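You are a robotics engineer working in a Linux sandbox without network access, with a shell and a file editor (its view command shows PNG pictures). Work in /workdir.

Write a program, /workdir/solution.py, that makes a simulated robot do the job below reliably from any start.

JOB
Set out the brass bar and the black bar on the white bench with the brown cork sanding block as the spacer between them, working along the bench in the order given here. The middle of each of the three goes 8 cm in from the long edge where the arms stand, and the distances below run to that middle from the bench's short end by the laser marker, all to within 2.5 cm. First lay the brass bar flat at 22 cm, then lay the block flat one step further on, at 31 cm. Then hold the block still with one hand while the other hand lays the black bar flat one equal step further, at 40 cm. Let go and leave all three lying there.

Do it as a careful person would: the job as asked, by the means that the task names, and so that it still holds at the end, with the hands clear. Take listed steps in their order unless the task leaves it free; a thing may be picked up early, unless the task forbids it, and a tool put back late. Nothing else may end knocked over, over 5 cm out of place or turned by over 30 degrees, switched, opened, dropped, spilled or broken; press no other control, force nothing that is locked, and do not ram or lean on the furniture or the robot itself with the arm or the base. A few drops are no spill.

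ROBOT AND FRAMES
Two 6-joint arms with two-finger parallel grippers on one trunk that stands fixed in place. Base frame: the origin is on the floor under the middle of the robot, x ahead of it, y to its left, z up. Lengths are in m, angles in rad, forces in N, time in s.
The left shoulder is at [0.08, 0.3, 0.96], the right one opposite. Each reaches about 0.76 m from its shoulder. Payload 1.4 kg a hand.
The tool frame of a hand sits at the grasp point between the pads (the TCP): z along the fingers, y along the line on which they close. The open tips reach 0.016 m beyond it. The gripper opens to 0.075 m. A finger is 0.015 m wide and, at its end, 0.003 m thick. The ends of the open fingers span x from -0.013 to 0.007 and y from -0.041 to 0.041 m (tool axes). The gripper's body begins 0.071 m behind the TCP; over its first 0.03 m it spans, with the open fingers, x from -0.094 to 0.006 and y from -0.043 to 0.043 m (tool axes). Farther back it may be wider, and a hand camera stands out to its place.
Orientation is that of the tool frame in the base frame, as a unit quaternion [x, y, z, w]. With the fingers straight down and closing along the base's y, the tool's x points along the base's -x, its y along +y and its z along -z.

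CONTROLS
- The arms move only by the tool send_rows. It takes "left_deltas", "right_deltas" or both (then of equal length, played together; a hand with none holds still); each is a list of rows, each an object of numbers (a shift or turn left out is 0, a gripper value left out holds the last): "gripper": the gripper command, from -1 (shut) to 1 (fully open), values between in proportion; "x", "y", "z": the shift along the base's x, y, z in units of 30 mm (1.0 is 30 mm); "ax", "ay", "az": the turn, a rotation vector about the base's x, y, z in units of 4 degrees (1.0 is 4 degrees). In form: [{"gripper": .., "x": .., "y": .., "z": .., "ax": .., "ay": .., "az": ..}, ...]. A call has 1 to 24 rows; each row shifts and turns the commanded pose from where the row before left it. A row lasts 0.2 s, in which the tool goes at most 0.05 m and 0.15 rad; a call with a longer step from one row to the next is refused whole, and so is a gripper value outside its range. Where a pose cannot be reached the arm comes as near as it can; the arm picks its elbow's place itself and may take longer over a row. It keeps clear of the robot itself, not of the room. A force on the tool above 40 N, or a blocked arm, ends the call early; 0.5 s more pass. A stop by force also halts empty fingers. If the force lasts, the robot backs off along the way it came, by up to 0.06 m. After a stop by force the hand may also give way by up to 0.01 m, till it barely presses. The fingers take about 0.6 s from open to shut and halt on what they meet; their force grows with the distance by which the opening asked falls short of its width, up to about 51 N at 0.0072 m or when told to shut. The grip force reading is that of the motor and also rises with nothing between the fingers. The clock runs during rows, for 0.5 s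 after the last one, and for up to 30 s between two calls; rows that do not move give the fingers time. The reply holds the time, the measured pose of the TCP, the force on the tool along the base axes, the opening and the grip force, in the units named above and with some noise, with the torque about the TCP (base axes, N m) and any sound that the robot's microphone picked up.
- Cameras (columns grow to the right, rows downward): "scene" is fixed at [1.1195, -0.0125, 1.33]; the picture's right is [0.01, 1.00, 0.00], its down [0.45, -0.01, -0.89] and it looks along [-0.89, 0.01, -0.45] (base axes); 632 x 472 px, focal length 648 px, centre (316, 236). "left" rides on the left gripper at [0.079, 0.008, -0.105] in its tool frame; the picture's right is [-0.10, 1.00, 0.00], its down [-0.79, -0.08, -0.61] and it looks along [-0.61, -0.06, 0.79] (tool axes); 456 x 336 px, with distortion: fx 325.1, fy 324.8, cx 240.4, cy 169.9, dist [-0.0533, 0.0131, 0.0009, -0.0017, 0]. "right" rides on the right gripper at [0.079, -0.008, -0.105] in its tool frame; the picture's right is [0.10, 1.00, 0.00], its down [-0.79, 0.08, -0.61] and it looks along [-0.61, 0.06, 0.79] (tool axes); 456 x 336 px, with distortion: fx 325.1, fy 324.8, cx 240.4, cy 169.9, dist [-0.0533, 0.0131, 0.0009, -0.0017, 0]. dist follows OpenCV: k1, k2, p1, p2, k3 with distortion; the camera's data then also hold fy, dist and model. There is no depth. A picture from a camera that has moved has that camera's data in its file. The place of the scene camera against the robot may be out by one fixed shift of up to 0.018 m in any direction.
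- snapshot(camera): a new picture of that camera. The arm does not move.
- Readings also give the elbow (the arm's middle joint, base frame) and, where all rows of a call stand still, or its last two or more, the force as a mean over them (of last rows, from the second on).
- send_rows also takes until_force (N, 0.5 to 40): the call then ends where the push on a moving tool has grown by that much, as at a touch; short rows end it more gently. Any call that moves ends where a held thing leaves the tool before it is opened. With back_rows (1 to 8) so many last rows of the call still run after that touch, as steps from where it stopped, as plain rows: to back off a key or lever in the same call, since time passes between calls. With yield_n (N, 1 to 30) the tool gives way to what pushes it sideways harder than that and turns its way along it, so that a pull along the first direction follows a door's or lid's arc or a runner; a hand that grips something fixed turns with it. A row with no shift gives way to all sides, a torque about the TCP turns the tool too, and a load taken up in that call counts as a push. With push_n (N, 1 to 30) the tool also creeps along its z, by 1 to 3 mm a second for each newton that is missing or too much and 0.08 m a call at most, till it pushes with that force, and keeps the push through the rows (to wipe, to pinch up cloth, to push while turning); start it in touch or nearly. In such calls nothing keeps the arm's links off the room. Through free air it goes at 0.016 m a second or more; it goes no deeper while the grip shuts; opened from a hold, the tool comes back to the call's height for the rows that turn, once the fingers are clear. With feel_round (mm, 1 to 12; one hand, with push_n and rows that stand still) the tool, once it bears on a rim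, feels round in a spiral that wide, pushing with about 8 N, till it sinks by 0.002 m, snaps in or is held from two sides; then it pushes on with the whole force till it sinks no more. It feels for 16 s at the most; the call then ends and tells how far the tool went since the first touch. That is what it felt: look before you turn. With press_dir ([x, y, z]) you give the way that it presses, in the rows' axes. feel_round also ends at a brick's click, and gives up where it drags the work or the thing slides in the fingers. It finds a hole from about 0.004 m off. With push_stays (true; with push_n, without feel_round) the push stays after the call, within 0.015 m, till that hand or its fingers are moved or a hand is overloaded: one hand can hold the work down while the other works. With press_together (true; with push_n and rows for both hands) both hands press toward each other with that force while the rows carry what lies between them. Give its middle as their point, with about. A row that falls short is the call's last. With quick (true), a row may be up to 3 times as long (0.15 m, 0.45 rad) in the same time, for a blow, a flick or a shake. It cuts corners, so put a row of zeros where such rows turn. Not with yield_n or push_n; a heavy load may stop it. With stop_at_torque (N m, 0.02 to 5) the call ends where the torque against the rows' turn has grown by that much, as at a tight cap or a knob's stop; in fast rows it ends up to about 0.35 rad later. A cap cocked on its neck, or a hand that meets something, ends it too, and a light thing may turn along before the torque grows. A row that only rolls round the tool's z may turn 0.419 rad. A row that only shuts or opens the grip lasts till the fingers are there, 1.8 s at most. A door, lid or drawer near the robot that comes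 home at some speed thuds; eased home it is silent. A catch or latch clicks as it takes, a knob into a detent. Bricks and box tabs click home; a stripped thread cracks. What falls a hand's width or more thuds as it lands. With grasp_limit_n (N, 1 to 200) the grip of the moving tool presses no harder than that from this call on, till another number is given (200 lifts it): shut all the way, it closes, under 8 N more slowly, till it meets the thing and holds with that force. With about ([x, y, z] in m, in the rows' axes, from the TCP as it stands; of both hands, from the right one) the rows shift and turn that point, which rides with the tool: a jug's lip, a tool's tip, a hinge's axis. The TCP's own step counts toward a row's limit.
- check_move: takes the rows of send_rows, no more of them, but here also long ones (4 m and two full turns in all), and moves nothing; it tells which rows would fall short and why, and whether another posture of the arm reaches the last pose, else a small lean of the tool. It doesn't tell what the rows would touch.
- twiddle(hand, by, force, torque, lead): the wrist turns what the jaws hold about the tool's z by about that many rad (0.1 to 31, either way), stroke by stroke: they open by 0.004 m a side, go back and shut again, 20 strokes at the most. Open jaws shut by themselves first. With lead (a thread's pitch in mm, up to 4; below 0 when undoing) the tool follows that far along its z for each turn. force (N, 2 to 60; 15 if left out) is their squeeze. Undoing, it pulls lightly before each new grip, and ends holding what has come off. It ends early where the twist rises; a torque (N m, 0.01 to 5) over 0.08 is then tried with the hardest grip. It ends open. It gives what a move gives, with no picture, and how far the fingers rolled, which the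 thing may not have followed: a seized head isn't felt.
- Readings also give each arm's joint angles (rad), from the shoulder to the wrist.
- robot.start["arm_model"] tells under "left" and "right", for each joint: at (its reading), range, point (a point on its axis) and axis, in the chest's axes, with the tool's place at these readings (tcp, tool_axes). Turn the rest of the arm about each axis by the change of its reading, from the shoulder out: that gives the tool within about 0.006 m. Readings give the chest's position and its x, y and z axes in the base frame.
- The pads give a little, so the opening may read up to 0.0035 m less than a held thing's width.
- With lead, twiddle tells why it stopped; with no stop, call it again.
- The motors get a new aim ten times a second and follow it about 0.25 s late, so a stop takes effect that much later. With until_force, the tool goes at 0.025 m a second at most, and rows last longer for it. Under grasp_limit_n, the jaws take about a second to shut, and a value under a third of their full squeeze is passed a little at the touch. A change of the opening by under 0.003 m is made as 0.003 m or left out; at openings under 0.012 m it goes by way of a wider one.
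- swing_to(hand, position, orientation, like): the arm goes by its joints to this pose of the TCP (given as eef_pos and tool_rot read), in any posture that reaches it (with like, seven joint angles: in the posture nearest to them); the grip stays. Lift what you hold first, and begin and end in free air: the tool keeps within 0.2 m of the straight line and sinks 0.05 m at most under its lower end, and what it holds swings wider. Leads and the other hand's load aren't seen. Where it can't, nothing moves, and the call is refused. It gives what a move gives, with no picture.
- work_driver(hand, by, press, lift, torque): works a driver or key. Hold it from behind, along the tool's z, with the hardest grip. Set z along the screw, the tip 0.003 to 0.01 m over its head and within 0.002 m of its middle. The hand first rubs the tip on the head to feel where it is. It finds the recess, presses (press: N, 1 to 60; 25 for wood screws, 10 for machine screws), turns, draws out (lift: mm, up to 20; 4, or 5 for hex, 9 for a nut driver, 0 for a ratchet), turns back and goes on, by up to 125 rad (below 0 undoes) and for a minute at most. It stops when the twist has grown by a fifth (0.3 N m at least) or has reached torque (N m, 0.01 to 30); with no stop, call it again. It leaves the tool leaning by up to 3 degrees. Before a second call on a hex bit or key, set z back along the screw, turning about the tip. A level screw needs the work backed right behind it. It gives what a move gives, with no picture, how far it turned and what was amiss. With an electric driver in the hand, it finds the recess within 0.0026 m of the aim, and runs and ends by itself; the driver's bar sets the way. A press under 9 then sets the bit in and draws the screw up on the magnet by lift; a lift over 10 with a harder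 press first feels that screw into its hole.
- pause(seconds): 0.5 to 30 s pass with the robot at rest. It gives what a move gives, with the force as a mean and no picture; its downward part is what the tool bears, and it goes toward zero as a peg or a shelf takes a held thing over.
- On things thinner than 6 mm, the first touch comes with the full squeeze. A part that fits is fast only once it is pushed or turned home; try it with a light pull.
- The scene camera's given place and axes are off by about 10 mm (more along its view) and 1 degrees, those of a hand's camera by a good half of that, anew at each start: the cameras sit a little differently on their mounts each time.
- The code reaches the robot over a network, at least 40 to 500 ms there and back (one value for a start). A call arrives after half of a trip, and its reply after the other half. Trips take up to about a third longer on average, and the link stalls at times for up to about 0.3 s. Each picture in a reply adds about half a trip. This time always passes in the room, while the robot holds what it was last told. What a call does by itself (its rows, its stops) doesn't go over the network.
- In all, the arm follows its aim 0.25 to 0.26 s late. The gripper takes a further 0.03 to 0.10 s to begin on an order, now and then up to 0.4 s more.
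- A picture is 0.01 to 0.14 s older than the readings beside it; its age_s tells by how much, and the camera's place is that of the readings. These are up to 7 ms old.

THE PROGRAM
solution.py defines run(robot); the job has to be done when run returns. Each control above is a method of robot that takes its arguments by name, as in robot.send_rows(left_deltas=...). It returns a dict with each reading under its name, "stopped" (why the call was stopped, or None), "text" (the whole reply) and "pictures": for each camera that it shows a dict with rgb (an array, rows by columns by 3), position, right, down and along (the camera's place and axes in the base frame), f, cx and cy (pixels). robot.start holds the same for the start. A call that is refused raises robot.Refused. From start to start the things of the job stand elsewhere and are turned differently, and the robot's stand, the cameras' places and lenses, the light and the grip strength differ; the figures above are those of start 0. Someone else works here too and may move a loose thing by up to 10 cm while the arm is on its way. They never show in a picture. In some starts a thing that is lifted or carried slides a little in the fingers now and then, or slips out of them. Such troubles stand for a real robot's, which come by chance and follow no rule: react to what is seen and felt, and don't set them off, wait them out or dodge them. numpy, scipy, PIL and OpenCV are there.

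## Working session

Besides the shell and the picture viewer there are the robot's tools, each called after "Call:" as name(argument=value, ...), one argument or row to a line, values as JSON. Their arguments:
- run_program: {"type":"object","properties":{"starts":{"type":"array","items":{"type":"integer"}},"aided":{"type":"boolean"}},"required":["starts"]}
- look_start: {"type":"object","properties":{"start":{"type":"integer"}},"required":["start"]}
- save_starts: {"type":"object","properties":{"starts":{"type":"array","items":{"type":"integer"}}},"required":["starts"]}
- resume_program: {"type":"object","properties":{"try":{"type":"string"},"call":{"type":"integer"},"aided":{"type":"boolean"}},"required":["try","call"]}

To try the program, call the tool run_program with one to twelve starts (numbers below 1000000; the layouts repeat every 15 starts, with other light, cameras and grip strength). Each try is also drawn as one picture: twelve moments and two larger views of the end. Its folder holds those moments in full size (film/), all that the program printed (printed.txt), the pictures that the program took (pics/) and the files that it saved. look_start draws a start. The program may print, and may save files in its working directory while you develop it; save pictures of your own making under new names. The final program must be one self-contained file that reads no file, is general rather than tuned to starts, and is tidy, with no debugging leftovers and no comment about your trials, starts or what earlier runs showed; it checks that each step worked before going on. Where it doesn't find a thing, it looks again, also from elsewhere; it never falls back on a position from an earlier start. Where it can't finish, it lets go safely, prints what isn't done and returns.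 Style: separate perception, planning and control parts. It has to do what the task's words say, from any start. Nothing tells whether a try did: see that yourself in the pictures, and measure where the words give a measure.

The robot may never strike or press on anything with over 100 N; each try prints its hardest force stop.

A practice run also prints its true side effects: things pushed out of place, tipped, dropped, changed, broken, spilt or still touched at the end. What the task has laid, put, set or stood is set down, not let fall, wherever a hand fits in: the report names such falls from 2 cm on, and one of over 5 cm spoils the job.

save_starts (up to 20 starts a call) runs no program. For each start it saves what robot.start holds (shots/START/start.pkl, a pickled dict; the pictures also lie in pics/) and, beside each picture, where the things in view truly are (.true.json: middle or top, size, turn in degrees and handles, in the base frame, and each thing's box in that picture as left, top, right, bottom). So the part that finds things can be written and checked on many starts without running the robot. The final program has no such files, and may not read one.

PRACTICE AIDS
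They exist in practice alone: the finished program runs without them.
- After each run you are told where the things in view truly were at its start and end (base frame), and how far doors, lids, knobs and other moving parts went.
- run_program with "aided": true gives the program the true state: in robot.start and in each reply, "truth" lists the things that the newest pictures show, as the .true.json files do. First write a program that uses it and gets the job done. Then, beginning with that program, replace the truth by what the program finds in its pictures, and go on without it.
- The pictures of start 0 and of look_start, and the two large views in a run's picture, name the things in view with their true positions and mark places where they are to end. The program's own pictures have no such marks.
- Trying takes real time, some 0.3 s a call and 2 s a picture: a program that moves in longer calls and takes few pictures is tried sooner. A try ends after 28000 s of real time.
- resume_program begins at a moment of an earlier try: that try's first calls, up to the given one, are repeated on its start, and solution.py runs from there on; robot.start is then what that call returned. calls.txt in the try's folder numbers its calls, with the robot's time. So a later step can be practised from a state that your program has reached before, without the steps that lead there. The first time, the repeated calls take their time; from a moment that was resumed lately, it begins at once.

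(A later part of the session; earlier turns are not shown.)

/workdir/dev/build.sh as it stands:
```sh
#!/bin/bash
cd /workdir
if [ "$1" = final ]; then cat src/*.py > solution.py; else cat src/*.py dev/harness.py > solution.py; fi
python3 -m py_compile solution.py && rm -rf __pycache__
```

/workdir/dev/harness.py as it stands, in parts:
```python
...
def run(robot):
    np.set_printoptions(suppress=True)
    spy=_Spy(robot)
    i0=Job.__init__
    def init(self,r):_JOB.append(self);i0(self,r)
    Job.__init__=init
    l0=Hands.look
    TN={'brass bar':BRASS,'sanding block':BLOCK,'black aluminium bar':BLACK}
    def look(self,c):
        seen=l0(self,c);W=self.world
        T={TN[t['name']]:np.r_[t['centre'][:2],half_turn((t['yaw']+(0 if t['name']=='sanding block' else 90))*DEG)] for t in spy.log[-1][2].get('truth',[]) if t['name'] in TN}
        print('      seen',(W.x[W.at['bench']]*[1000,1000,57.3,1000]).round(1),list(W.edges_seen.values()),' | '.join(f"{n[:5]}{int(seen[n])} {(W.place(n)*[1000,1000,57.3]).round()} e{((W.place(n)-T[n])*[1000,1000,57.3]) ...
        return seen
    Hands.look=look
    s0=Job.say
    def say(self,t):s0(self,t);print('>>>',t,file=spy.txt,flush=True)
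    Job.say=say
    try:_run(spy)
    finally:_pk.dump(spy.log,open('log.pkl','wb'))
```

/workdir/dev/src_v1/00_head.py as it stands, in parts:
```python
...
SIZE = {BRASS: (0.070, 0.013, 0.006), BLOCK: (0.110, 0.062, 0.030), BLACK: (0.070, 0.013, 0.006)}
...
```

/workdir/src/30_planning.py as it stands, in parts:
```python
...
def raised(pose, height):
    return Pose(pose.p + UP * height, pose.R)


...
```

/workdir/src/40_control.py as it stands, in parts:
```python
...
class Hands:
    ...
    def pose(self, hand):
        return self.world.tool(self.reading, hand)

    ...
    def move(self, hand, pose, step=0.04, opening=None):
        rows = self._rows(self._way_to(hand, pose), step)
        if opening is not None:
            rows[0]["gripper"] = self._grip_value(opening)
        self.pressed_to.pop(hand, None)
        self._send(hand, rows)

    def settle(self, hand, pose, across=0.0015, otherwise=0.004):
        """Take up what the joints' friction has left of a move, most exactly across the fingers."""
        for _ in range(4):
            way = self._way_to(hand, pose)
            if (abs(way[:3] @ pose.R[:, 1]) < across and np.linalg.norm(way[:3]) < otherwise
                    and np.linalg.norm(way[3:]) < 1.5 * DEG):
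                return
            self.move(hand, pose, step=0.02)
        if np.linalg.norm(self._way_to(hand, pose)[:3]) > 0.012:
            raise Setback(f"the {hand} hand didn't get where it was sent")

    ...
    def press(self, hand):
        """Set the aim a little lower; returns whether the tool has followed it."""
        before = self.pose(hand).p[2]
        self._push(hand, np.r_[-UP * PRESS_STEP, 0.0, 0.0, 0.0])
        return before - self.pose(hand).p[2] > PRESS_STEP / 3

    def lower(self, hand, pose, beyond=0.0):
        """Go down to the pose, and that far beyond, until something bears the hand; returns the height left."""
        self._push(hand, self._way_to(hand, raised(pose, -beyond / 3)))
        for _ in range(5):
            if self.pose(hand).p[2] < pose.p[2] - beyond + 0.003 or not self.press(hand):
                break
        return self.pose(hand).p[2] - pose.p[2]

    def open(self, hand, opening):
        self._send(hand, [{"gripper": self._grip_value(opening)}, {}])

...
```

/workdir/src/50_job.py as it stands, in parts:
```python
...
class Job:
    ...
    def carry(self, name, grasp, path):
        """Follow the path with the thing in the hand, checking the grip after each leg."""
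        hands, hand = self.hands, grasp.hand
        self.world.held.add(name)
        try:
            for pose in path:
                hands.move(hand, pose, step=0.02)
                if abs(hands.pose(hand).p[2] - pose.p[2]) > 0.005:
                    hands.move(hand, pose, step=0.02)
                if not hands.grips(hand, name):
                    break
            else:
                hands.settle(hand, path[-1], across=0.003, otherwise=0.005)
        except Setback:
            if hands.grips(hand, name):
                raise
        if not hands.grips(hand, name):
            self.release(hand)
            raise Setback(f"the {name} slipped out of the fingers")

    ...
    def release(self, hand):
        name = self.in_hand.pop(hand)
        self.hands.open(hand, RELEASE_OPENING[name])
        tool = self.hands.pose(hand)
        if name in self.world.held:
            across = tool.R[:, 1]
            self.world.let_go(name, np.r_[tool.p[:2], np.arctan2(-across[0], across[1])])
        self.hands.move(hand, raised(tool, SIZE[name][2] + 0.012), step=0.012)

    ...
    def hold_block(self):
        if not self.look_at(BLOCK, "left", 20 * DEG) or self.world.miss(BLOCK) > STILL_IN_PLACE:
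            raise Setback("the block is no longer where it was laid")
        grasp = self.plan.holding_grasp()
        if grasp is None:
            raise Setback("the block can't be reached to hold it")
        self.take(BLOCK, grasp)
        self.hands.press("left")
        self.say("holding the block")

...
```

Call:
run_program(
  starts=[1,5],
  aided=true,
)

```text
start 1: the program ran to its end; ended at 138 s after 106 calls; force stops 0; side effects: none; picture: runs/007_start1/film.png
truly, at the start (base frame, m): brass bar middle [0.562, 0.239, 0.878], turned -90.0 degrees; sanding block middle [0.578, 0.126, 0.89], turned 0.0 degrees; black aluminium bar middle [0.531, -0.077, 0.878], turned -90.0 degrees; bench brush middle [0.642, -0.27, 0.914], turned -87.0 degrees; index card middle [0.68, -0.51, 0.876], turned -88.0 degrees; sponge middle [0.73, -0.17, 0.891]
truly, at the end (base frame, m): brass bar middle [0.426, 0.115, 0.878], turned -90.0 degrees; sanding block middle [0.424, 0.029, 0.89], turned 0.0 degrees; black aluminium bar middle [0.437, -0.059, 0.878], turned -88.0 degrees; bench brush middle [0.642, -0.27, 0.914], turned -87.0 degrees
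[ 48.8 s] the brass bar lies 22.2 cm from the end and 7.8 cm from the edge
[ 77.3 s] the cork block lies 30.9 cm from the end and 7.7 cm from the edge
[109.7 s] holding the block
[129.0 s] the black bar lies 39.7 cm from the end and 8.9 cm from the edge
[138.4 s] brass bar: 22.2 cm from the end and 7.6 cm from the edge
[138.4 s] cork block: 30.9 cm from the end and 7.6 cm from the edge
[138.4 s] black bar: 39.6 cm from the end and 8.9 cm from the edge

start 5: the program ran to its end; ended at 142 s after 101 calls; force stops 0; side effects: none; picture: runs/007_start5/film.png
truly, at the start (base frame, m): brass bar middle [0.557, 0.241, 0.878], turned -90.0 degrees; sanding block middle [0.631, 0.126, 0.89], turned 0.0 degrees; black aluminium bar middle [0.557, -0.145, 0.878], turned -90.0 degrees; bench brush middle [0.692, -0.27, 0.914], turned -87.0 degrees
truly, at the end (base frame, m): brass bar middle [0.479, 0.116, 0.878], turned -90.0 degrees; white bench top top [0.75, -0.29, 0.875], turned -90.0 degrees; sanding block middle [0.478, 0.03, 0.89], turned 2.0 degrees; black aluminium bar middle [0.486, -0.059, 0.878], turned -89.0 degrees; bench brush middle [0.692, -0.27, 0.914], turned -87.0 degrees
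truly, parts that move: parts scale tare button slides from 0 (shut) to 2 (open) mm: -0 at the start, -0 to -0 on the way, -0 at the end
[ 51.4 s] the brass bar lies 22.1 cm from the end and 8.1 cm from the edge
[ 84.0 s] the cork block lies 30.8 cm from the end and 7.8 cm from the edge
[118.0 s] holding the block
[137.9 s] the black bar lies 39.6 cm from the end and 8.7 cm from the edge
[141.3 s] brass bar: 22.0 cm from the end and 8.0 cm from the edge
[141.3 s] cork block: 30.8 cm from the end and 7.9 cm from the edge
[141.3 s] black bar: 39.5 cm from the end and 8.7 cm from the edge
```

View /workdir/runs/007_start5/film.png

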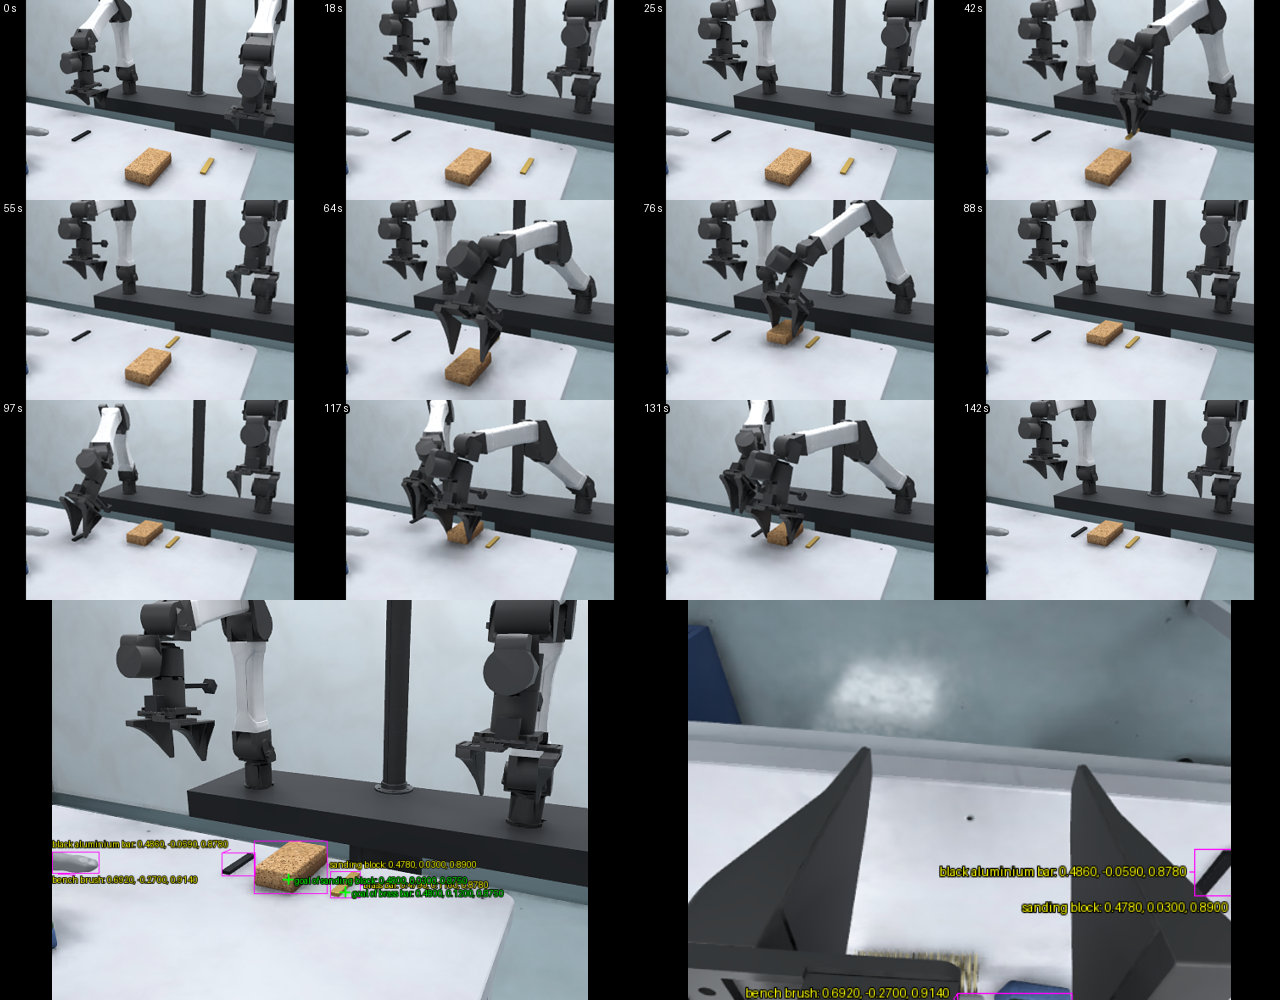

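```bash
cd /workdir && cut -c1-215 runs/007_start5/trace.txt | awk '/^2[0-9] /{f=1} f' | grep -v "^      seen" 
```

```text
20 run/work/check_row/look/look {'camera': 'scene'}
21 28.2 look_at/look_from/travel/move left n 9 cmd [211.6 -57.8 -37.6] got [205.5 -56.5 -37.4] true [508.5 245.  953.1] lean 30 F [-6.0, 0.4, -1.6] w 0.0749 0.0  
22 find/look_at/look_from/look/look {'camera': 'left'}
23 lay/transfer/pick_up/look/look {'camera': 'scene'}
24 30.3 transfer/pick_up/take/move left n 3 cmd [ 45.2  -4.6 -30.4] got [ 48.1  -6.3 -27.3] true [558.1 243.2 924.4] lean 31 F [-5.4, 1.1, -1.1] w 0.0749 0.0  
25 transfer/pick_up/take/look/look {'camera': 'left'}
26 32.0 transfer/pick_up/take/move left n 3 cmd [ -3.7   2.2 -12.1] got [ -2.2   1.6 -12.7] true [556.8 244.3 912.3] lean 30 F [-1.3, 0.4, 0.7] w 0.0401 0.1  
27 33.6 pick_up/take/lower/_push left n 5 cmd [ -1.6   0.6 -29.3] got [ -0.4   0.2 -20.4] true [556.4 244.5 891.9] lean 31 F [0.3, 0.9, 5.3] w 0.0401 0.1  
28 34.5 take/lower/press/_push left n 1 cmd [ 0.  0. -5.] got [ 0.   0.1 -0.1] true [556.4 244.6 891.7] lean 31 F [2.5, -1.1, 7.0] w 0.0401 0.0  
29 36.0 transfer/pick_up/take/shut left n 2 cmd [0 0 0] got [ 1.7  2.6 -0.1] true [558.1 247.2 891.6] lean 31 F [0.9, -0.2, 4.2] w 0.0118 54.8  
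30 37.6 lay/transfer/carry/move left n 3 cmd [ 2.9  2.3 35.6] got [-3.5  1.4 11. ] true [554.5 248.6 902.7] lean 30 F [-7.1, 1.0, -3.4] w 0.0118 54.9  
31 38.5 lay/transfer/carry/move left n 1 cmd [ 3.6 -1.4 10.9] got [ 3.  -1.   5.7] true [557.6 247.6 908.4] lean 31 F [5.9, -1.8, -1.2] w 0.0118 55.0  
32 41.6 lay/transfer/carry/move left n 12 cmd [ -80.9 -128.6    4.9] got [ -74.6 -129.    11.9] true [484.3 118.6 920.5] lean 31 F [4.0, -1.0, -0.5] w 0.0118 54.8  
33 42.6 lay/transfer/carry/move left n 1 cmd [-6.3  0.4 -7. ] got [-7.6  2.1 -4.3] true [476.7 120.6 916.3] lean 30 F [5.5, -1.6, 0.1] w 0.0118 54.7  
34 44.5 transfer/set_down/lower/_push left n 6 cmd [  1.3  -1.7 -30.7] got [  1.2  -2.3 -22.4] true [477.9 118.3 893.8] lean 31 F [2.8, -1.7, 2.3] w 0.0118 54.8  
35 45.4 set_down/lower/press/_push left n 1 cmd [ 0.  0. -5.] got [ 1.9 -1.2 -0.6] true [479.9 117.1 893.1] lean 31 F [2.3, 0.3, 3.9] w 0.0118 55.2  
36 47.0 transfer/set_down/release/open left n 2 cmd [0 0 0] got [ 0.7 -0.1  0.7] true [480.6 117.  893.8] lean 31 F [-0.2, 1.0, 0.7] w 0.0298 0.0  
37 48.8 transfer/set_down/release/move left n 5 cmd [ 2.6 -1.9 31.3] got [-2.8  0.7 11.1] true [477.7 117.7 905. ] lean 31 F [-1.3, 0.7, -1.9] w 0.0298 0.0  
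38 50.0 look_at/look_from/travel/move left n 3 cmd [-5.6  0.1 37. ] got [-5.1  0.  37.7] true [472.6 117.7 942.8] lean 30 F [0.0, 1.3, -2.6] w 0.0298 0.0  
39 51.4 look_at/look_from/travel/move left n 3 cmd [-23.    1.2  16.1] got [-22.7   0.6  27.6] true [449.6 118.1 971.1] lean 22 F [-9.3, 3.9, -4.0] w 0.0744 0.1  
40 find/look_at/look_from/look/look {'camera': 'left'}
>>> the brass bar lies 22.1 cm from the end and 8.1 cm from the edge
41 54.6 free_hands/rest/travel/move left n 10 cmd [-147.   184.8   25.2] got [-145.3  182.4   20.8] true [301.8 297.8 992.8] lean 5 F [0.8, -1.2, -0.6] w 0.0744 0.1  
42 run/work/check_row/look/look {'camera': 'scene'}
43 58.3 look_at/look_from/travel/move left n 12 cmd [ 245.8 -171.5  -13.3] got [ 240.3 -167.8  -10.6] true [543.4 133.7 978.3] lean 40 F [-9.2, 4.7, -2.6] w 0.0744 0.0  
44 find/look_at/look_from/look/look {'camera': 'left'}
45 lay/transfer/pick_up/look/look {'camera': 'scene'}
46 61.3 transfer/pick_up/take/move left n 6 cmd [ 90.5  -5.3 -40.1] got [ 95.1 -10.4 -34.7] true [638.9 125.5 942.1] lean 41 F [-15.3, 4.9, -3.0] w 0.0744 0.1  
47 transfer/pick_up/take/look/look {'camera': 'left'}
48 63.1 transfer/pick_up/take/move left n 3 cmd [ -4.7   7.8 -13.6] got [ -6.5   7.5 -27.7] true [631.8 130.4 915. ] lean 39 F [-7.5, 2.9, -3.2] w 0.0744 0.1  
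49 64.2 pick_up/take/settle/move left n 2 cmd [ 1.8  0.3 14.1] got [ 2.2  0.6 13. ] true [634.  131.  927.9] lean 40 F [5.9, -2.4, 0.6] w 0.0744 0.0  
50 66.1 pick_up/take/lower/_push left n 6 cmd [ -0.4  -0.3 -31.9] got [  0.3  -0.1 -28.4] true [634.4 130.9 899.5] lean 40 F [7.0, -3.0, 0.8] w 0.0744 0.0  
51 67.0 take/lower/press/_push left n 1 cmd [ 0.  0. -5.] got [ 0.1  0.1 -4.6] true [634.4 131.  894.8] lean 40 F [7.5, -2.9, 0.4] w 0.0744 0.1  
52 68.3 transfer/pick_up/take/shut left n 2 cmd [0 0 0] got [0.1 0.  0. ] true [634.6 131.  894.8] lean 41 F [7.9, -2.8, 2.3] w 0.0612 55.3  
53 69.8 lay/transfer/carry/move left n 3 cmd [ 0.9  0.4 25.9] got [ 0.   0.4 23.4] true [634.6 131.4 918.2] lean 41 F [-5.5, 2.6, -1.9] w 0.0612 54.6  
54 71.9 lay/transfer/carry/move left n 7 cmd [-37.3 -67.2  -1.6] got [-36.4 -64.7  -5. ] true [598.9  66.7 913.4] lean 40 F [1.1, 1.3, -1.4] w 0.0612 55.0  
55 74.6 lay/transfer/carry/move left n 10 cmd [-118.   -36.2    2.8] got [-116.7  -36.6    6.1] true [482.9  29.3 920.1] lean 40 F [4.5, -3.6, 0.3] w 0.0612 55.2  
56 76.5 transfer/set_down/lower/_push left n 6 cmd [ -1.2   0.4 -31.3] got [ -1.2  -0.3 -20.8] true [481.8  28.9 899.2] lean 41 F [1.5, -0.5, 1.5] w 0.0612 55.2  
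57 77.3 set_down/lower/press/_push left n 1 cmd [ 0.  0. -5.] got [-0.5  0.  -3.4] true [481.3  28.9 895.7] lean 41 F [1.9, -0.8, 2.4] w 0.0612 54.5  
58 78.2 set_down/lower/press/_push left n 1 cmd [ 0.  0. -5.] got [ 0.2 -0.1 -0.2] true [481.5  28.8 895.5] lean 41 F [2.4, -1.2, 4.3] w 0.0612 54.9  
59 79.9 transfer/set_down/release/open left n 2 cmd [0 0 0] got [0.3 0.5 0.6] true [481.8  29.3 896.1] lean 41 F [-1.1, 1.2, 0.2] w 0.0749 0.1  
60 82.2 transfer/set_down/release/move left n 8 cmd [ 0.1 -0.2 59.3] got [-1.   0.2 38.3] true [480.8  29.5 934.5] lean 42 F [1.1, -0.1, -2.0] w 0.0749 0.0  
61 84.0 look_at/look_from/travel/move left n 5 cmd [-50.8   0.2  59.6] got [-52.4  -0.2  74.4] true [ 427.8   29.1 1010.5] lean 22 F [-6.8, 5.6, -4.0] w 0.0749 0.0  
62 find/look_at/look_from/look/look {'camera': 'left'}
>>> the cork block lies 30.8 cm from the end and 7.8 cm from the edge
63 87.6 free_hands/rest/travel/move left n 12 cmd [-125.   274.   -15.6] got [-119.9  272.9  -19.7] true [305.1 299.  993.5] lean 5 F [-0.3, 0.0, -0.8] w 0.0749 0.1  
64 run/work/check_row/look/look {'camera': 'scene'}
65 91.0 look_at/look_from/travel/move right n 11 cmd [195.3 156.1 -51.2] got [192.3 157.4 -46.8] true [ 496.6 -141.6  947.3] lean 42 F [-2.8, -2.9, -0.1] w 0.0749 0.1  
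66 find/look_at/look_from/look/look {'camera': 'right'}
67 lay/lay_beside_held_block/pick_up/look/look {'camera': 'scene'}
68 93.4 lay_beside_held_block/pick_up/take/move right n 4 cmd [ 59.3  -2.6 -25.5] got [ 57.9   0.6 -27.2] true [ 553.3 -139.4  918.9] lean 45 F [-7.2, -2.5, -0.5] w 0.0749 0.2  
69 lay_beside_held_block/pick_up/take/look/look {'camera': 'right'}
70 94.9 lay_beside_held_block/pick_up/take/move right n 2 cmd [ 1.5 -5.2 -5.9] got [ 5.6 -5.7  0.4] true [ 558.7 -143.1  919. ] lean 46 F [-2.8, -0.7, 1.6] w 0.0401 0.0  
71 95.8 pick_up/take/settle/move right n 1 cmd [-4.1  0.5 -6.3] got [-4.8 -0.5 -9.1] true [ 553.9 -143.7  909.9] lean 45 F [2.3, 0.6, 2.1] w 0.0401 0.0  
72 97.5 pick_up/take/lower/_push right n 5 cmd [  0.7   1.  -27.3] got [  3.1   0.4 -20.7] true [ 557.  -143.3  889.2] lean 45 F [-1.0, -0.1, 2.4] w 0.0401 0.1  
73 98.4 take/lower/press/_push right n 1 cmd [ 0.  0. -5.] got [ 0.   0.3 -0.3] true [ 557.  -143.   888.9] lean 46 F [0.7, 1.2, 7.2] w 0.0401 0.2  
74 99.7 lay_beside_held_block/pick_up/take/shut right n 2 cmd [0 0 0] got [1.6 0.7 0. ] true [ 558.6 -142.3  888.9] lean 46 F [0.7, 0.7, 4.2] w 0.0118 54.7  
75 101.1 lay/lay_beside_held_block/carry/move right n 3 cmd [ 4.   0.5 33.2] got [-3.6 -2.3  5. ] true [ 555.  -144.6  893.9] lean 45 F [3.1, 1.6, -2.0] w 0.0118 55.3  
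76 102.2 lay/lay_beside_held_block/carry/move right n 2 cmd [ 3.6  2.3 17. ] got [ 4.8  2.3 17.7] true [ 559.8 -142.2  911.6] lean 46 F [-0.1, -0.6, -2.1] w 0.0118 55.0  
77 104.3 lay/lay_beside_held_block/carry/move right n 7 cmd [-79.8   2.3  -0.6] got [-78.1   2.8   6.5] true [ 481.7 -140.1  918. ] lean 46 F [4.7, 1.2, 0.6] w 0.0118 55.0  
78 105.2 lay/lay_beside_held_block/carry/move right n 1 cmd [-1.7 -0.5 -7.1] got [-1.2 -0.3 -2.6] true [ 480.5 -140.4  915.4] lean 46 F [0.2, -0.3, 0.6] w 0.0118 55.0  
79 108.3 look_at/look_from/travel/move left n 12 cmd [ 122.1 -271.8    5.5] got [ 119.3 -269.6    8.5] true [425.3  33.2 999.2] lean 20 F [-8.4, 6.8, -5.1] w 0.0749 0.1  
80 hold_block/look_at/look_from/look/look {'camera': 'left'}
81 110.7 lay_beside_held_block/hold_block/take/move left n 6 cmd [ 90.4  -3.8 -60.1] got [ 83.   -9.9 -54.8] true [508.1  25.6 943.6] lean 23 F [-3.1, 2.3, -0.6] w 0.0749 0.0  
82 lay_beside_held_block/hold_block/take/look/look {'camera': 'left'}
83 112.3 lay_beside_held_block/hold_block/take/move left n 3 cmd [  6.6   8.3 -13.6] got [  4.1  11.6 -23.4] true [513.2  35.  920.5] lean 21 F [3.1, -2.5, 0.5] w 0.0749 0.1  
84 113.2 hold_block/take/settle/move left n 1 cmd [ 2.5 -3.3  9.8] got [ 3.9 -2.4 10.4] true [517.1  32.6 930.7] lean 22 F [-3.8, 1.2, -1.3] w 0.0749 0.0  
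85 115.3 hold_block/take/lower/_push left n 6 cmd [ -1.6  -0.8 -32.7] got [ -3.2   0.9 -34.5] true [514.1  33.4 896.4] lean 22 F [-3.9, 2.3, -1.9] w 0.0749 0.1  
86 117.0 lay_beside_held_block/hold_block/take/shut left n 2 cmd [0 0 0] got [-0.4 -0.1  4.9] true [513.7  33.2 901.3] lean 22 F [-3.6, 3.9, -0.9] w 0.0614 55.1  
87 118.0 lay_beside_held_block/hold_block/press/_push left n 1 cmd [ 0.  0. -5.] got [ 1.3 -0.6 -3.4] true [515.   32.7 897.9] lean 22 F [7.6, -6.0, 2.3] w 0.0614 54.2  
>>> holding the block
88 120.2 lay/lay_beside_held_block/carry/move right n 7 cmd [-0.4 76.6 -9. ] got [ -3.1  73.4 -10. ] true [477.2 -66.6 905.5] lean 46 F [-2.6, -1.2, 0.2] w 0.0118 55.2  
89 121.0 lay_beside_held_block/carry/settle/move right n 1 cmd [2.7 3.2 1. ] got [2.4 2.6 1.9] true [479.6 -64.  907.4] lean 47 F [-3.8, -1.8, -0.8] w 0.0118 55.1  
90 122.5 lay_beside_held_block/set_down/lower/_push right n 4 cmd [  0.3   0.6 -23. ] got [  5.2   4.  -16.7] true [484.7 -60.  890.8] lean 47 F [-1.5, -0.7, 1.7] w 0.0118 55.3  
91 123.5 set_down/lower/press/_push right n 1 cmd [ 0.  0. -5.] got [2.3 1.  0. ] true [487.  -58.9 890.8] lean 48 F [-0.6, 0.6, 3.3] w 0.0118 54.9  
92 124.8 lay_beside_held_block/set_down/release/open right n 2 cmd [0 0 0] got [1.1 3.  1.6] true [488.1 -55.9 892.4] lean 49 F [-1.2, 0.3, 2.4] w 0.0276 0.0  
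93 126.5 lay_beside_held_block/set_down/release/move right n 5 cmd [ 8.2  7.5 30.8] got [1.1 1.4 8.3] true [489.2 -54.5 900.7] lean 48 F [-0.5, 0.1, -2.3] w 0.0276 0.1  
94 128.7 work/lay/lay_beside_held_block/move right n 8 cmd [ -9.4 -85.9  33.6] got [ -7.  -80.3  39.4] true [ 482.4 -134.9  939.7] lean 46 F [6.4, 3.2, -1.0] w 0.0276 0.0  
95 130.6 lay/lay_beside_held_block/release/open left n 2 cmd [0 0 0] got [-0.3 -0.5 -0.1] true [514.8  32.3 896.7] lean 22 F [0.7, 0.0, 0.4] w 0.0749 0.1  
96 132.5 lay/lay_beside_held_block/release/move left n 6 cmd [-0.6  0.4 45.6] got [ 0.  -0.7 51.6] true [514.4  31.8 948. ] lean 23 F [-4.9, 2.4, 0.3] w 0.0749 0.1  
97 136.0 make_way_for/rest/travel/move left n 14 cmd [-213.7  272.6   45.7] got [-211.   273.5   40.2] true [302.8 300.9 992.5] lean 5 F [0.6, -0.6, 0.3] w 0.0749 0.1  
98 137.9 look_at/look_from/travel/move right n 6 cmd [-33.2  74.7  20.5] got [-34.1  68.8  27.6] true [449.2 -66.7 967.8] lean 21 F [-6.2, -3.9, -2.5] w 0.0749 0.0  
99 find/look_at/look_from/look/look {'camera': 'right'}
>>> the black bar lies 39.6 cm from the end and 8.7 cm from the edge
100 141.3 free_hands/rest/travel/move right n 11 cmd [-150.5 -231.1   31. ] got [-146.4 -228.4   26.2] true [ 304.2 -297.1  993.1] lean 4 F [4.8, 1.6, 2.4] w 0.0749 0.1  
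101 run/work/check_row/look/look {'camera': 'scene'}
>>> brass bar: 22.0 cm from the end and 8.0 cm from the edge
>>> cork block: 30.8 cm from the end and 7.9 cm from the edge
>>> black bar: 39.5 cm from the end and 8.7 cm from the edge
```

```bash
cd /workdir && python3 - <<'EOF'
def sub(path,a,b):
    s=open(path).read();assert s.count(a)==1,(path,a,s.count(a));open(path,'w').write(s.replace(a,b))
sub('src/40_control.py','''    def settle(self''','''    def move_level(self, hand, pose, step):
        """Move to the pose, and make good the height that a reversal of the friction has cost."""
        self.move(hand, pose, step)
        if abs(self.pose(hand).p[2] - pose.p[2]) > 0.005:
            self.move(hand, pose, step)

    def settle(self''')
sub('src/50_job.py','''                hands.move(hand, pose, step=0.02)
                if abs(hands.pose(hand).p[2] - pose.p[2]) > 0.005:
                    hands.move(hand, pose, step=0.02)
''','''                hands.move_level(hand, pose, step=0.02)
''')
sub('src/50_job.py','''        self.hands.move(hand, raised(tool, SIZE[name][2] + 0.012), step=0.012)''','''        self.hands.move_level(hand, raised(tool, SIZE[name][2] + 0.016), step=0.015)''')
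sub('src/50_job.py','''        self.hands.press("left")
''','''        self.hands.lower("left", self.hands.pose("left"), beyond=0.012)
''')
sub('dev/harness.py','''    s0=Job.say
''','''    r0=Job.release
    def release(self,hand):
        if PROBE and hand=='right' and len(self.in_hand)==2:
            for c in ('scene','left','right'):spy.snapshot(camera=c)
            o=robot.check_move(right_deltas=[{'y':0.1,'z':0.01}]*20)
            print('CHECK',o['text'][:600] if isinstance(o,dict) else o)
        r0(self,hand)
    Job.release=release
    s0=Job.say
''')
sub('dev/harness.py','''_JOB=[]
''','''_JOB=[]
PROBE=True
''')
EOF
dev/build.sh
```

```text
(no output)
```

Call:
run_program(
  starts=[0,5,13,6,12,14],
  aided=true,
)

```text
start 0: the program ran to its end; ended at 168 s after 117 calls; force stops 0; side effects: none; picture: runs/008_start0/film.png
truly, at the start (base frame, m): brass bar middle [0.509, 0.174, 0.878], turned -90.0 degrees; sanding block middle [0.577, 0.1, 0.89], turned 0.0 degrees; black aluminium bar middle [0.542, -0.143, 0.878], turned -90.0 degrees; bench brush middle [0.642, -0.32, 0.914], turned -87.0 degrees; sponge middle [0.73, -0.22, 0.891]
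truly, at the end (base frame, m): brass bar middle [0.433, 0.062, 0.878], turned -90.0 degrees; white bench top top [0.7, -0.34, 0.875], turned -90.0 degrees; sanding block middle [0.426, -0.021, 0.89], turned 2.0 degrees; black aluminium bar middle [0.439, -0.114, 0.878], turned -90.0 degrees; bench brush middle [0.642, -0.32, 0.914], turned -87.0 degrees; sponge middle [0.73, -0.22, 0.891]
[ 58.5 s] the brass bar lies 22.1 cm from the end and 8.4 cm from the edge
[ 97.5 s] the cork block lies 30.9 cm from the end and 7.8 cm from the edge
[138.8 s] holding the block
CHECK every row is in reach
[163.6 s] the black bar lies 40.1 cm from the end and 9.0 cm from the edge
[166.8 s] brass bar: 22.2 cm from the end and 8.2 cm from the edge
[166.8 s] cork block: 30.5 cm from the end and 7.6 cm from the edge
[166.8 s] black bar: 39.9 cm from the end and 9.0 cm from the edge

start 5: the program ran to its end; ended at 204 s after 158 calls; force stops 0; side effects: none; picture: runs/008_start5/film.png
truly, at the start (base frame, m): brass bar middle [0.557, 0.241, 0.878], turned -90.0 degrees; sanding block middle [0.631, 0.126, 0.89], turned 0.0 degrees; black aluminium bar middle [0.557, -0.145, 0.878], turned -90.0 degrees; bench brush middle [0.692, -0.27, 0.914], turned -87.0 degrees
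truly, at the end (base frame, m): brass bar middle [0.488, 0.113, 0.878], turned -91.0 degrees; sanding block middle [0.48, 0.029, 0.89], turned 1.0 degrees; black aluminium bar middle [0.485, -0.061, 0.878], turned -88.0 degrees; bench brush middle [0.692, -0.27, 0.914], turned -87.0 degrees
truly, parts that move: parts scale tare button slides from 0 (shut) to 2 (open) mm: -0 at the start, -0 to -0 on the way, -0 at the end
[ 29.8 s] the brass bar is no longer under the hand
[ 53.4 s] the brass bar slipped out of the fingers
[ 75.7 s] the brass bar slipped out of the fingers
[ 81.7 s] looking for the brass bar
[112.2 s] the brass bar lies 22.3 cm from the end and 8.9 cm from the edge
[144.8 s] the cork block lies 30.8 cm from the end and 7.9 cm from the edge
[177.7 s] holding the block
CHECK right hand would fall short: row 16, 18, 19 (row 16: the arm would meet the other arm; short by 0.003 m and 0.0 rad; no clear posture reaches the last pose from here; it does with the tool turned by [0.192, -0.035, 0.175] rad about the base axes)
[200.9 s] the black bar lies 39.8 cm from the end and 8.5 cm from the edge
[204.1 s] brass bar: 22.3 cm from the end and 8.8 cm from the edge
[204.1 s] cork block: 30.8 cm from the end and 8.0 cm from the edge
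[204.1 s] black bar: 39.8 cm from the end and 8.5 cm from the edge

start 13: the program ran to its end; ended at 235 s after 190 calls; force stops 0; side effects: none; picture: runs/008_start13/film.png
truly, at the start (base frame, m): brass bar middle [0.414, 0.248, 0.878], turned -90.0 degrees; sanding block middle [0.439, 0.123, 0.89], turned 0.0 degrees; black aluminium bar middle [0.407, -0.142, 0.878], turned -90.0 degrees; bench brush middle [0.592, -0.27, 0.914], turned -87.0 degrees; index card middle [0.63, -0.51, 0.876], turned -88.0 degrees
truly, at the end (base frame, m): brass bar middle [0.386, 0.114, 0.878], turned -90.0 degrees; white bench top top [0.65, -0.29, 0.875], turned -90.0 degrees; sanding block middle [0.379, 0.03, 0.89], turned 2.0 degrees; black aluminium bar middle [0.386, -0.057, 0.878], turned -89.0 degrees; bench brush middle [0.592, -0.27, 0.914], turned -87.0 degrees; sponge middle [0.68, -0.17, 0.891]
[ 20.5 s] moving the cork block aside
[ 68.9 s] the brass bar lies 22.2 cm from the end and 8.8 cm from the edge
[ 95.9 s] the cork block lies 30.9 cm from the end and 8.1 cm from the edge
[119.1 s] the black bar slipped out of the fingers
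[152.6 s] holding the block
CHECK every row is in reach
[172.5 s] the black bar lies 39.2 cm from the end and 9.3 cm from the edge
[172.5 s] the black bar is 15 mm off
[208.8 s] holding the block
CHECK every row is in reach
[227.0 s] the black bar lies 39.4 cm from the end and 8.7 cm from the edge
[235.0 s] brass bar: 22.1 cm from the end and 8.7 cm from the edge
[235.0 s] cork block: 30.7 cm from the end and 8.0 cm from the edge
[235.0 s] black bar: 39.4 cm from the end and 8.7 cm from the edge

start 6: the program ran to its end; ended at 205 s after 158 calls; force stops 0; side effects: none; picture: runs/008_start6/film.png
truly, at the start (base frame, m): brass bar middle [0.532, 0.225, 0.878], turned -90.0 degrees; white bench top top [0.65, -0.29, 0.875], turned -90.0 degrees; sanding block middle [0.557, 0.117, 0.89], turned 0.0 degrees; black aluminium bar middle [0.514, -0.213, 0.878], turned -90.0 degrees; bench brush middle [0.592, -0.27, 0.914], turned -87.0 degrees; index card middle [0.63, -0.51, 0.876], turned -88.0 degrees
truly, at the end (base frame, m): brass bar middle [0.379, 0.117, 0.878], turned -90.0 degrees; white bench top top [0.65, -0.29, 0.875], turned -90.0 degrees; sanding block middle [0.375, 0.031, 0.89], turned 0.0 degrees; black aluminium bar middle [0.389, -0.057, 0.878], turned -89.0 degrees; bench brush middle [0.592, -0.27, 0.914], turned -87.0 degrees; sponge middle [0.68, -0.17, 0.891]
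[ 48.5 s] the brass bar lies 21.9 cm from the end and 8.0 cm from the edge
[ 79.7 s] the cork block lies 30.7 cm from the end and 7.7 cm from the edge
[118.4 s] holding the block
CHECK every row is in reach
[139.0 s] the black bar lies 39.2 cm from the end and 8.9 cm from the edge
[139.0 s] the black bar is 12 mm off
[176.6 s] holding the block
CHECK every row is in reach
[196.5 s] the black bar lies 39.4 cm from the end and 9.0 cm from the edge
[205.0 s] brass bar: 21.8 cm from the end and 8.0 cm from the edge
[205.0 s] cork block: 30.6 cm from the end and 7.7 cm from the edge
[205.0 s] black bar: 39.4 cm from the end and 9.0 cm from the edge

start 12: the program ran to its end; ended at 199 s after 123 calls; force stops 0; side effects: none; picture: runs/008_start12/film.png
truly, at the start (base frame, m): brass bar middle [0.583, 0.273, 0.878], turned -90.0 degrees; sanding block middle [0.633, 0.182, 0.89], turned 0.0 degrees; black aluminium bar middle [0.595, -0.183, 0.878], turned -90.0 degrees; bench brush middle [0.692, -0.22, 0.914], turned -87.0 degrees
truly, at the end (base frame, m): brass bar middle [0.48, 0.165, 0.878], turned -90.0 degrees; sanding block middle [0.477, 0.079, 0.89], turned 0.0 degrees; black aluminium bar middle [0.486, -0.009, 0.878], turned -90.0 degrees; bench brush middle [0.692, -0.22, 0.914], turned -87.0 degrees
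truly, parts that move: parts scale tare button slides from 0 (shut) to 2 (open) mm: -0 at the start, -0 to -0 on the way, -0 at the end
[ 62.8 s] the brass bar lies 22.1 cm from the end and 8.2 cm from the edge
[102.2 s] the cork block lies 30.9 cm from the end and 7.9 cm from the edge
[113.8 s] the black bar is no longer under the hand
[158.1 s] holding the block
CHECK every row is in reach
[185.7 s] the black bar lies 39.6 cm from the end and 8.8 cm from the edge
[198.7 s] brass bar: 22.1 cm from the end and 8.1 cm from the edge
[198.7 s] cork block: 30.8 cm from the end and 7.8 cm from the edge
[198.7 s] black bar: 39.6 cm from the end and 8.8 cm from the edge

start 14: the program ran to its end; ended at 1384 s after 898 calls; force stops 0; side effects: sander on the floor; picture: runs/008_start14/film.png
truly, at the start (base frame, m): brass bar middle [0.573, 0.214, 0.878], turned -90.0 degrees; sanding block middle [0.625, 0.114, 0.89], turned 0.0 degrees; black aluminium bar middle [0.591, -0.102, 0.878], turned -90.0 degrees; bench brush middle [0.642, -0.27, 0.914], turned -87.0 degrees; sponge middle [0.73, -0.17, 0.891]
truly, at the end (base frame, m): brass bar middle [0.436, 0.109, 0.878], turned -89.0 degrees; black aluminium bar middle [0.437, -0.144, 0.878], turned -90.0 degrees; bench brush middle [0.642, -0.27, 0.914], turned -87.0 degrees
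[ 55.6 s] the brass bar lies 22.6 cm from the end and 8.2 cm from the edge
[ 66.4 s] the cork block is no longer under the hand
[103.5 s] the cork block lies 31.5 cm from the end and 7.8 cm from the edge
[133.4 s] the cork block is no longer under the hand
[152.2 s] the brass bar has been moved to 16.3 cm from the end and 7.9 cm from the edge
[179.2 s] the brass bar lies 22.5 cm from the end and 8.7 cm from the edge
[186.2 s] looking for the cork block
[290.6 s] the cork block wasn't found
[296.1 s] looking for the cork block
[399.2 s] the cork block wasn't found
[404.8 s] looking for the cork block
[509.2 s] the cork block wasn't found
[514.8 s] looking for the cork block
[618.2 s] the cork block wasn't found
[624.1 s] looking for the cork block
[727.4 s] the cork block wasn't found
[732.9 s] looking for the cork block
[836.1 s] the cork block wasn't found
[841.5 s] looking for the cork block
[944.5 s] the cork block wasn't found
[950.0 s] looking for the cork block
[1054.0 s] the cork block wasn't found
[1059.5 s] looking for the cork block
[1162.5 s] the cork block wasn't found
[1168.0 s] looking for the cork block
[1271.2 s] the cork block wasn't found
[1276.8 s] looking for the cork block
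[1381.5 s] the cork block wasn't found
[1383.4 s] brass bar: 22.8 cm from the end and 8.7 cm from the edge
[1383.4 s] NOT DONE: the cork block isn't laid
[1383.4 s] NOT DONE: the black bar isn't laid
```

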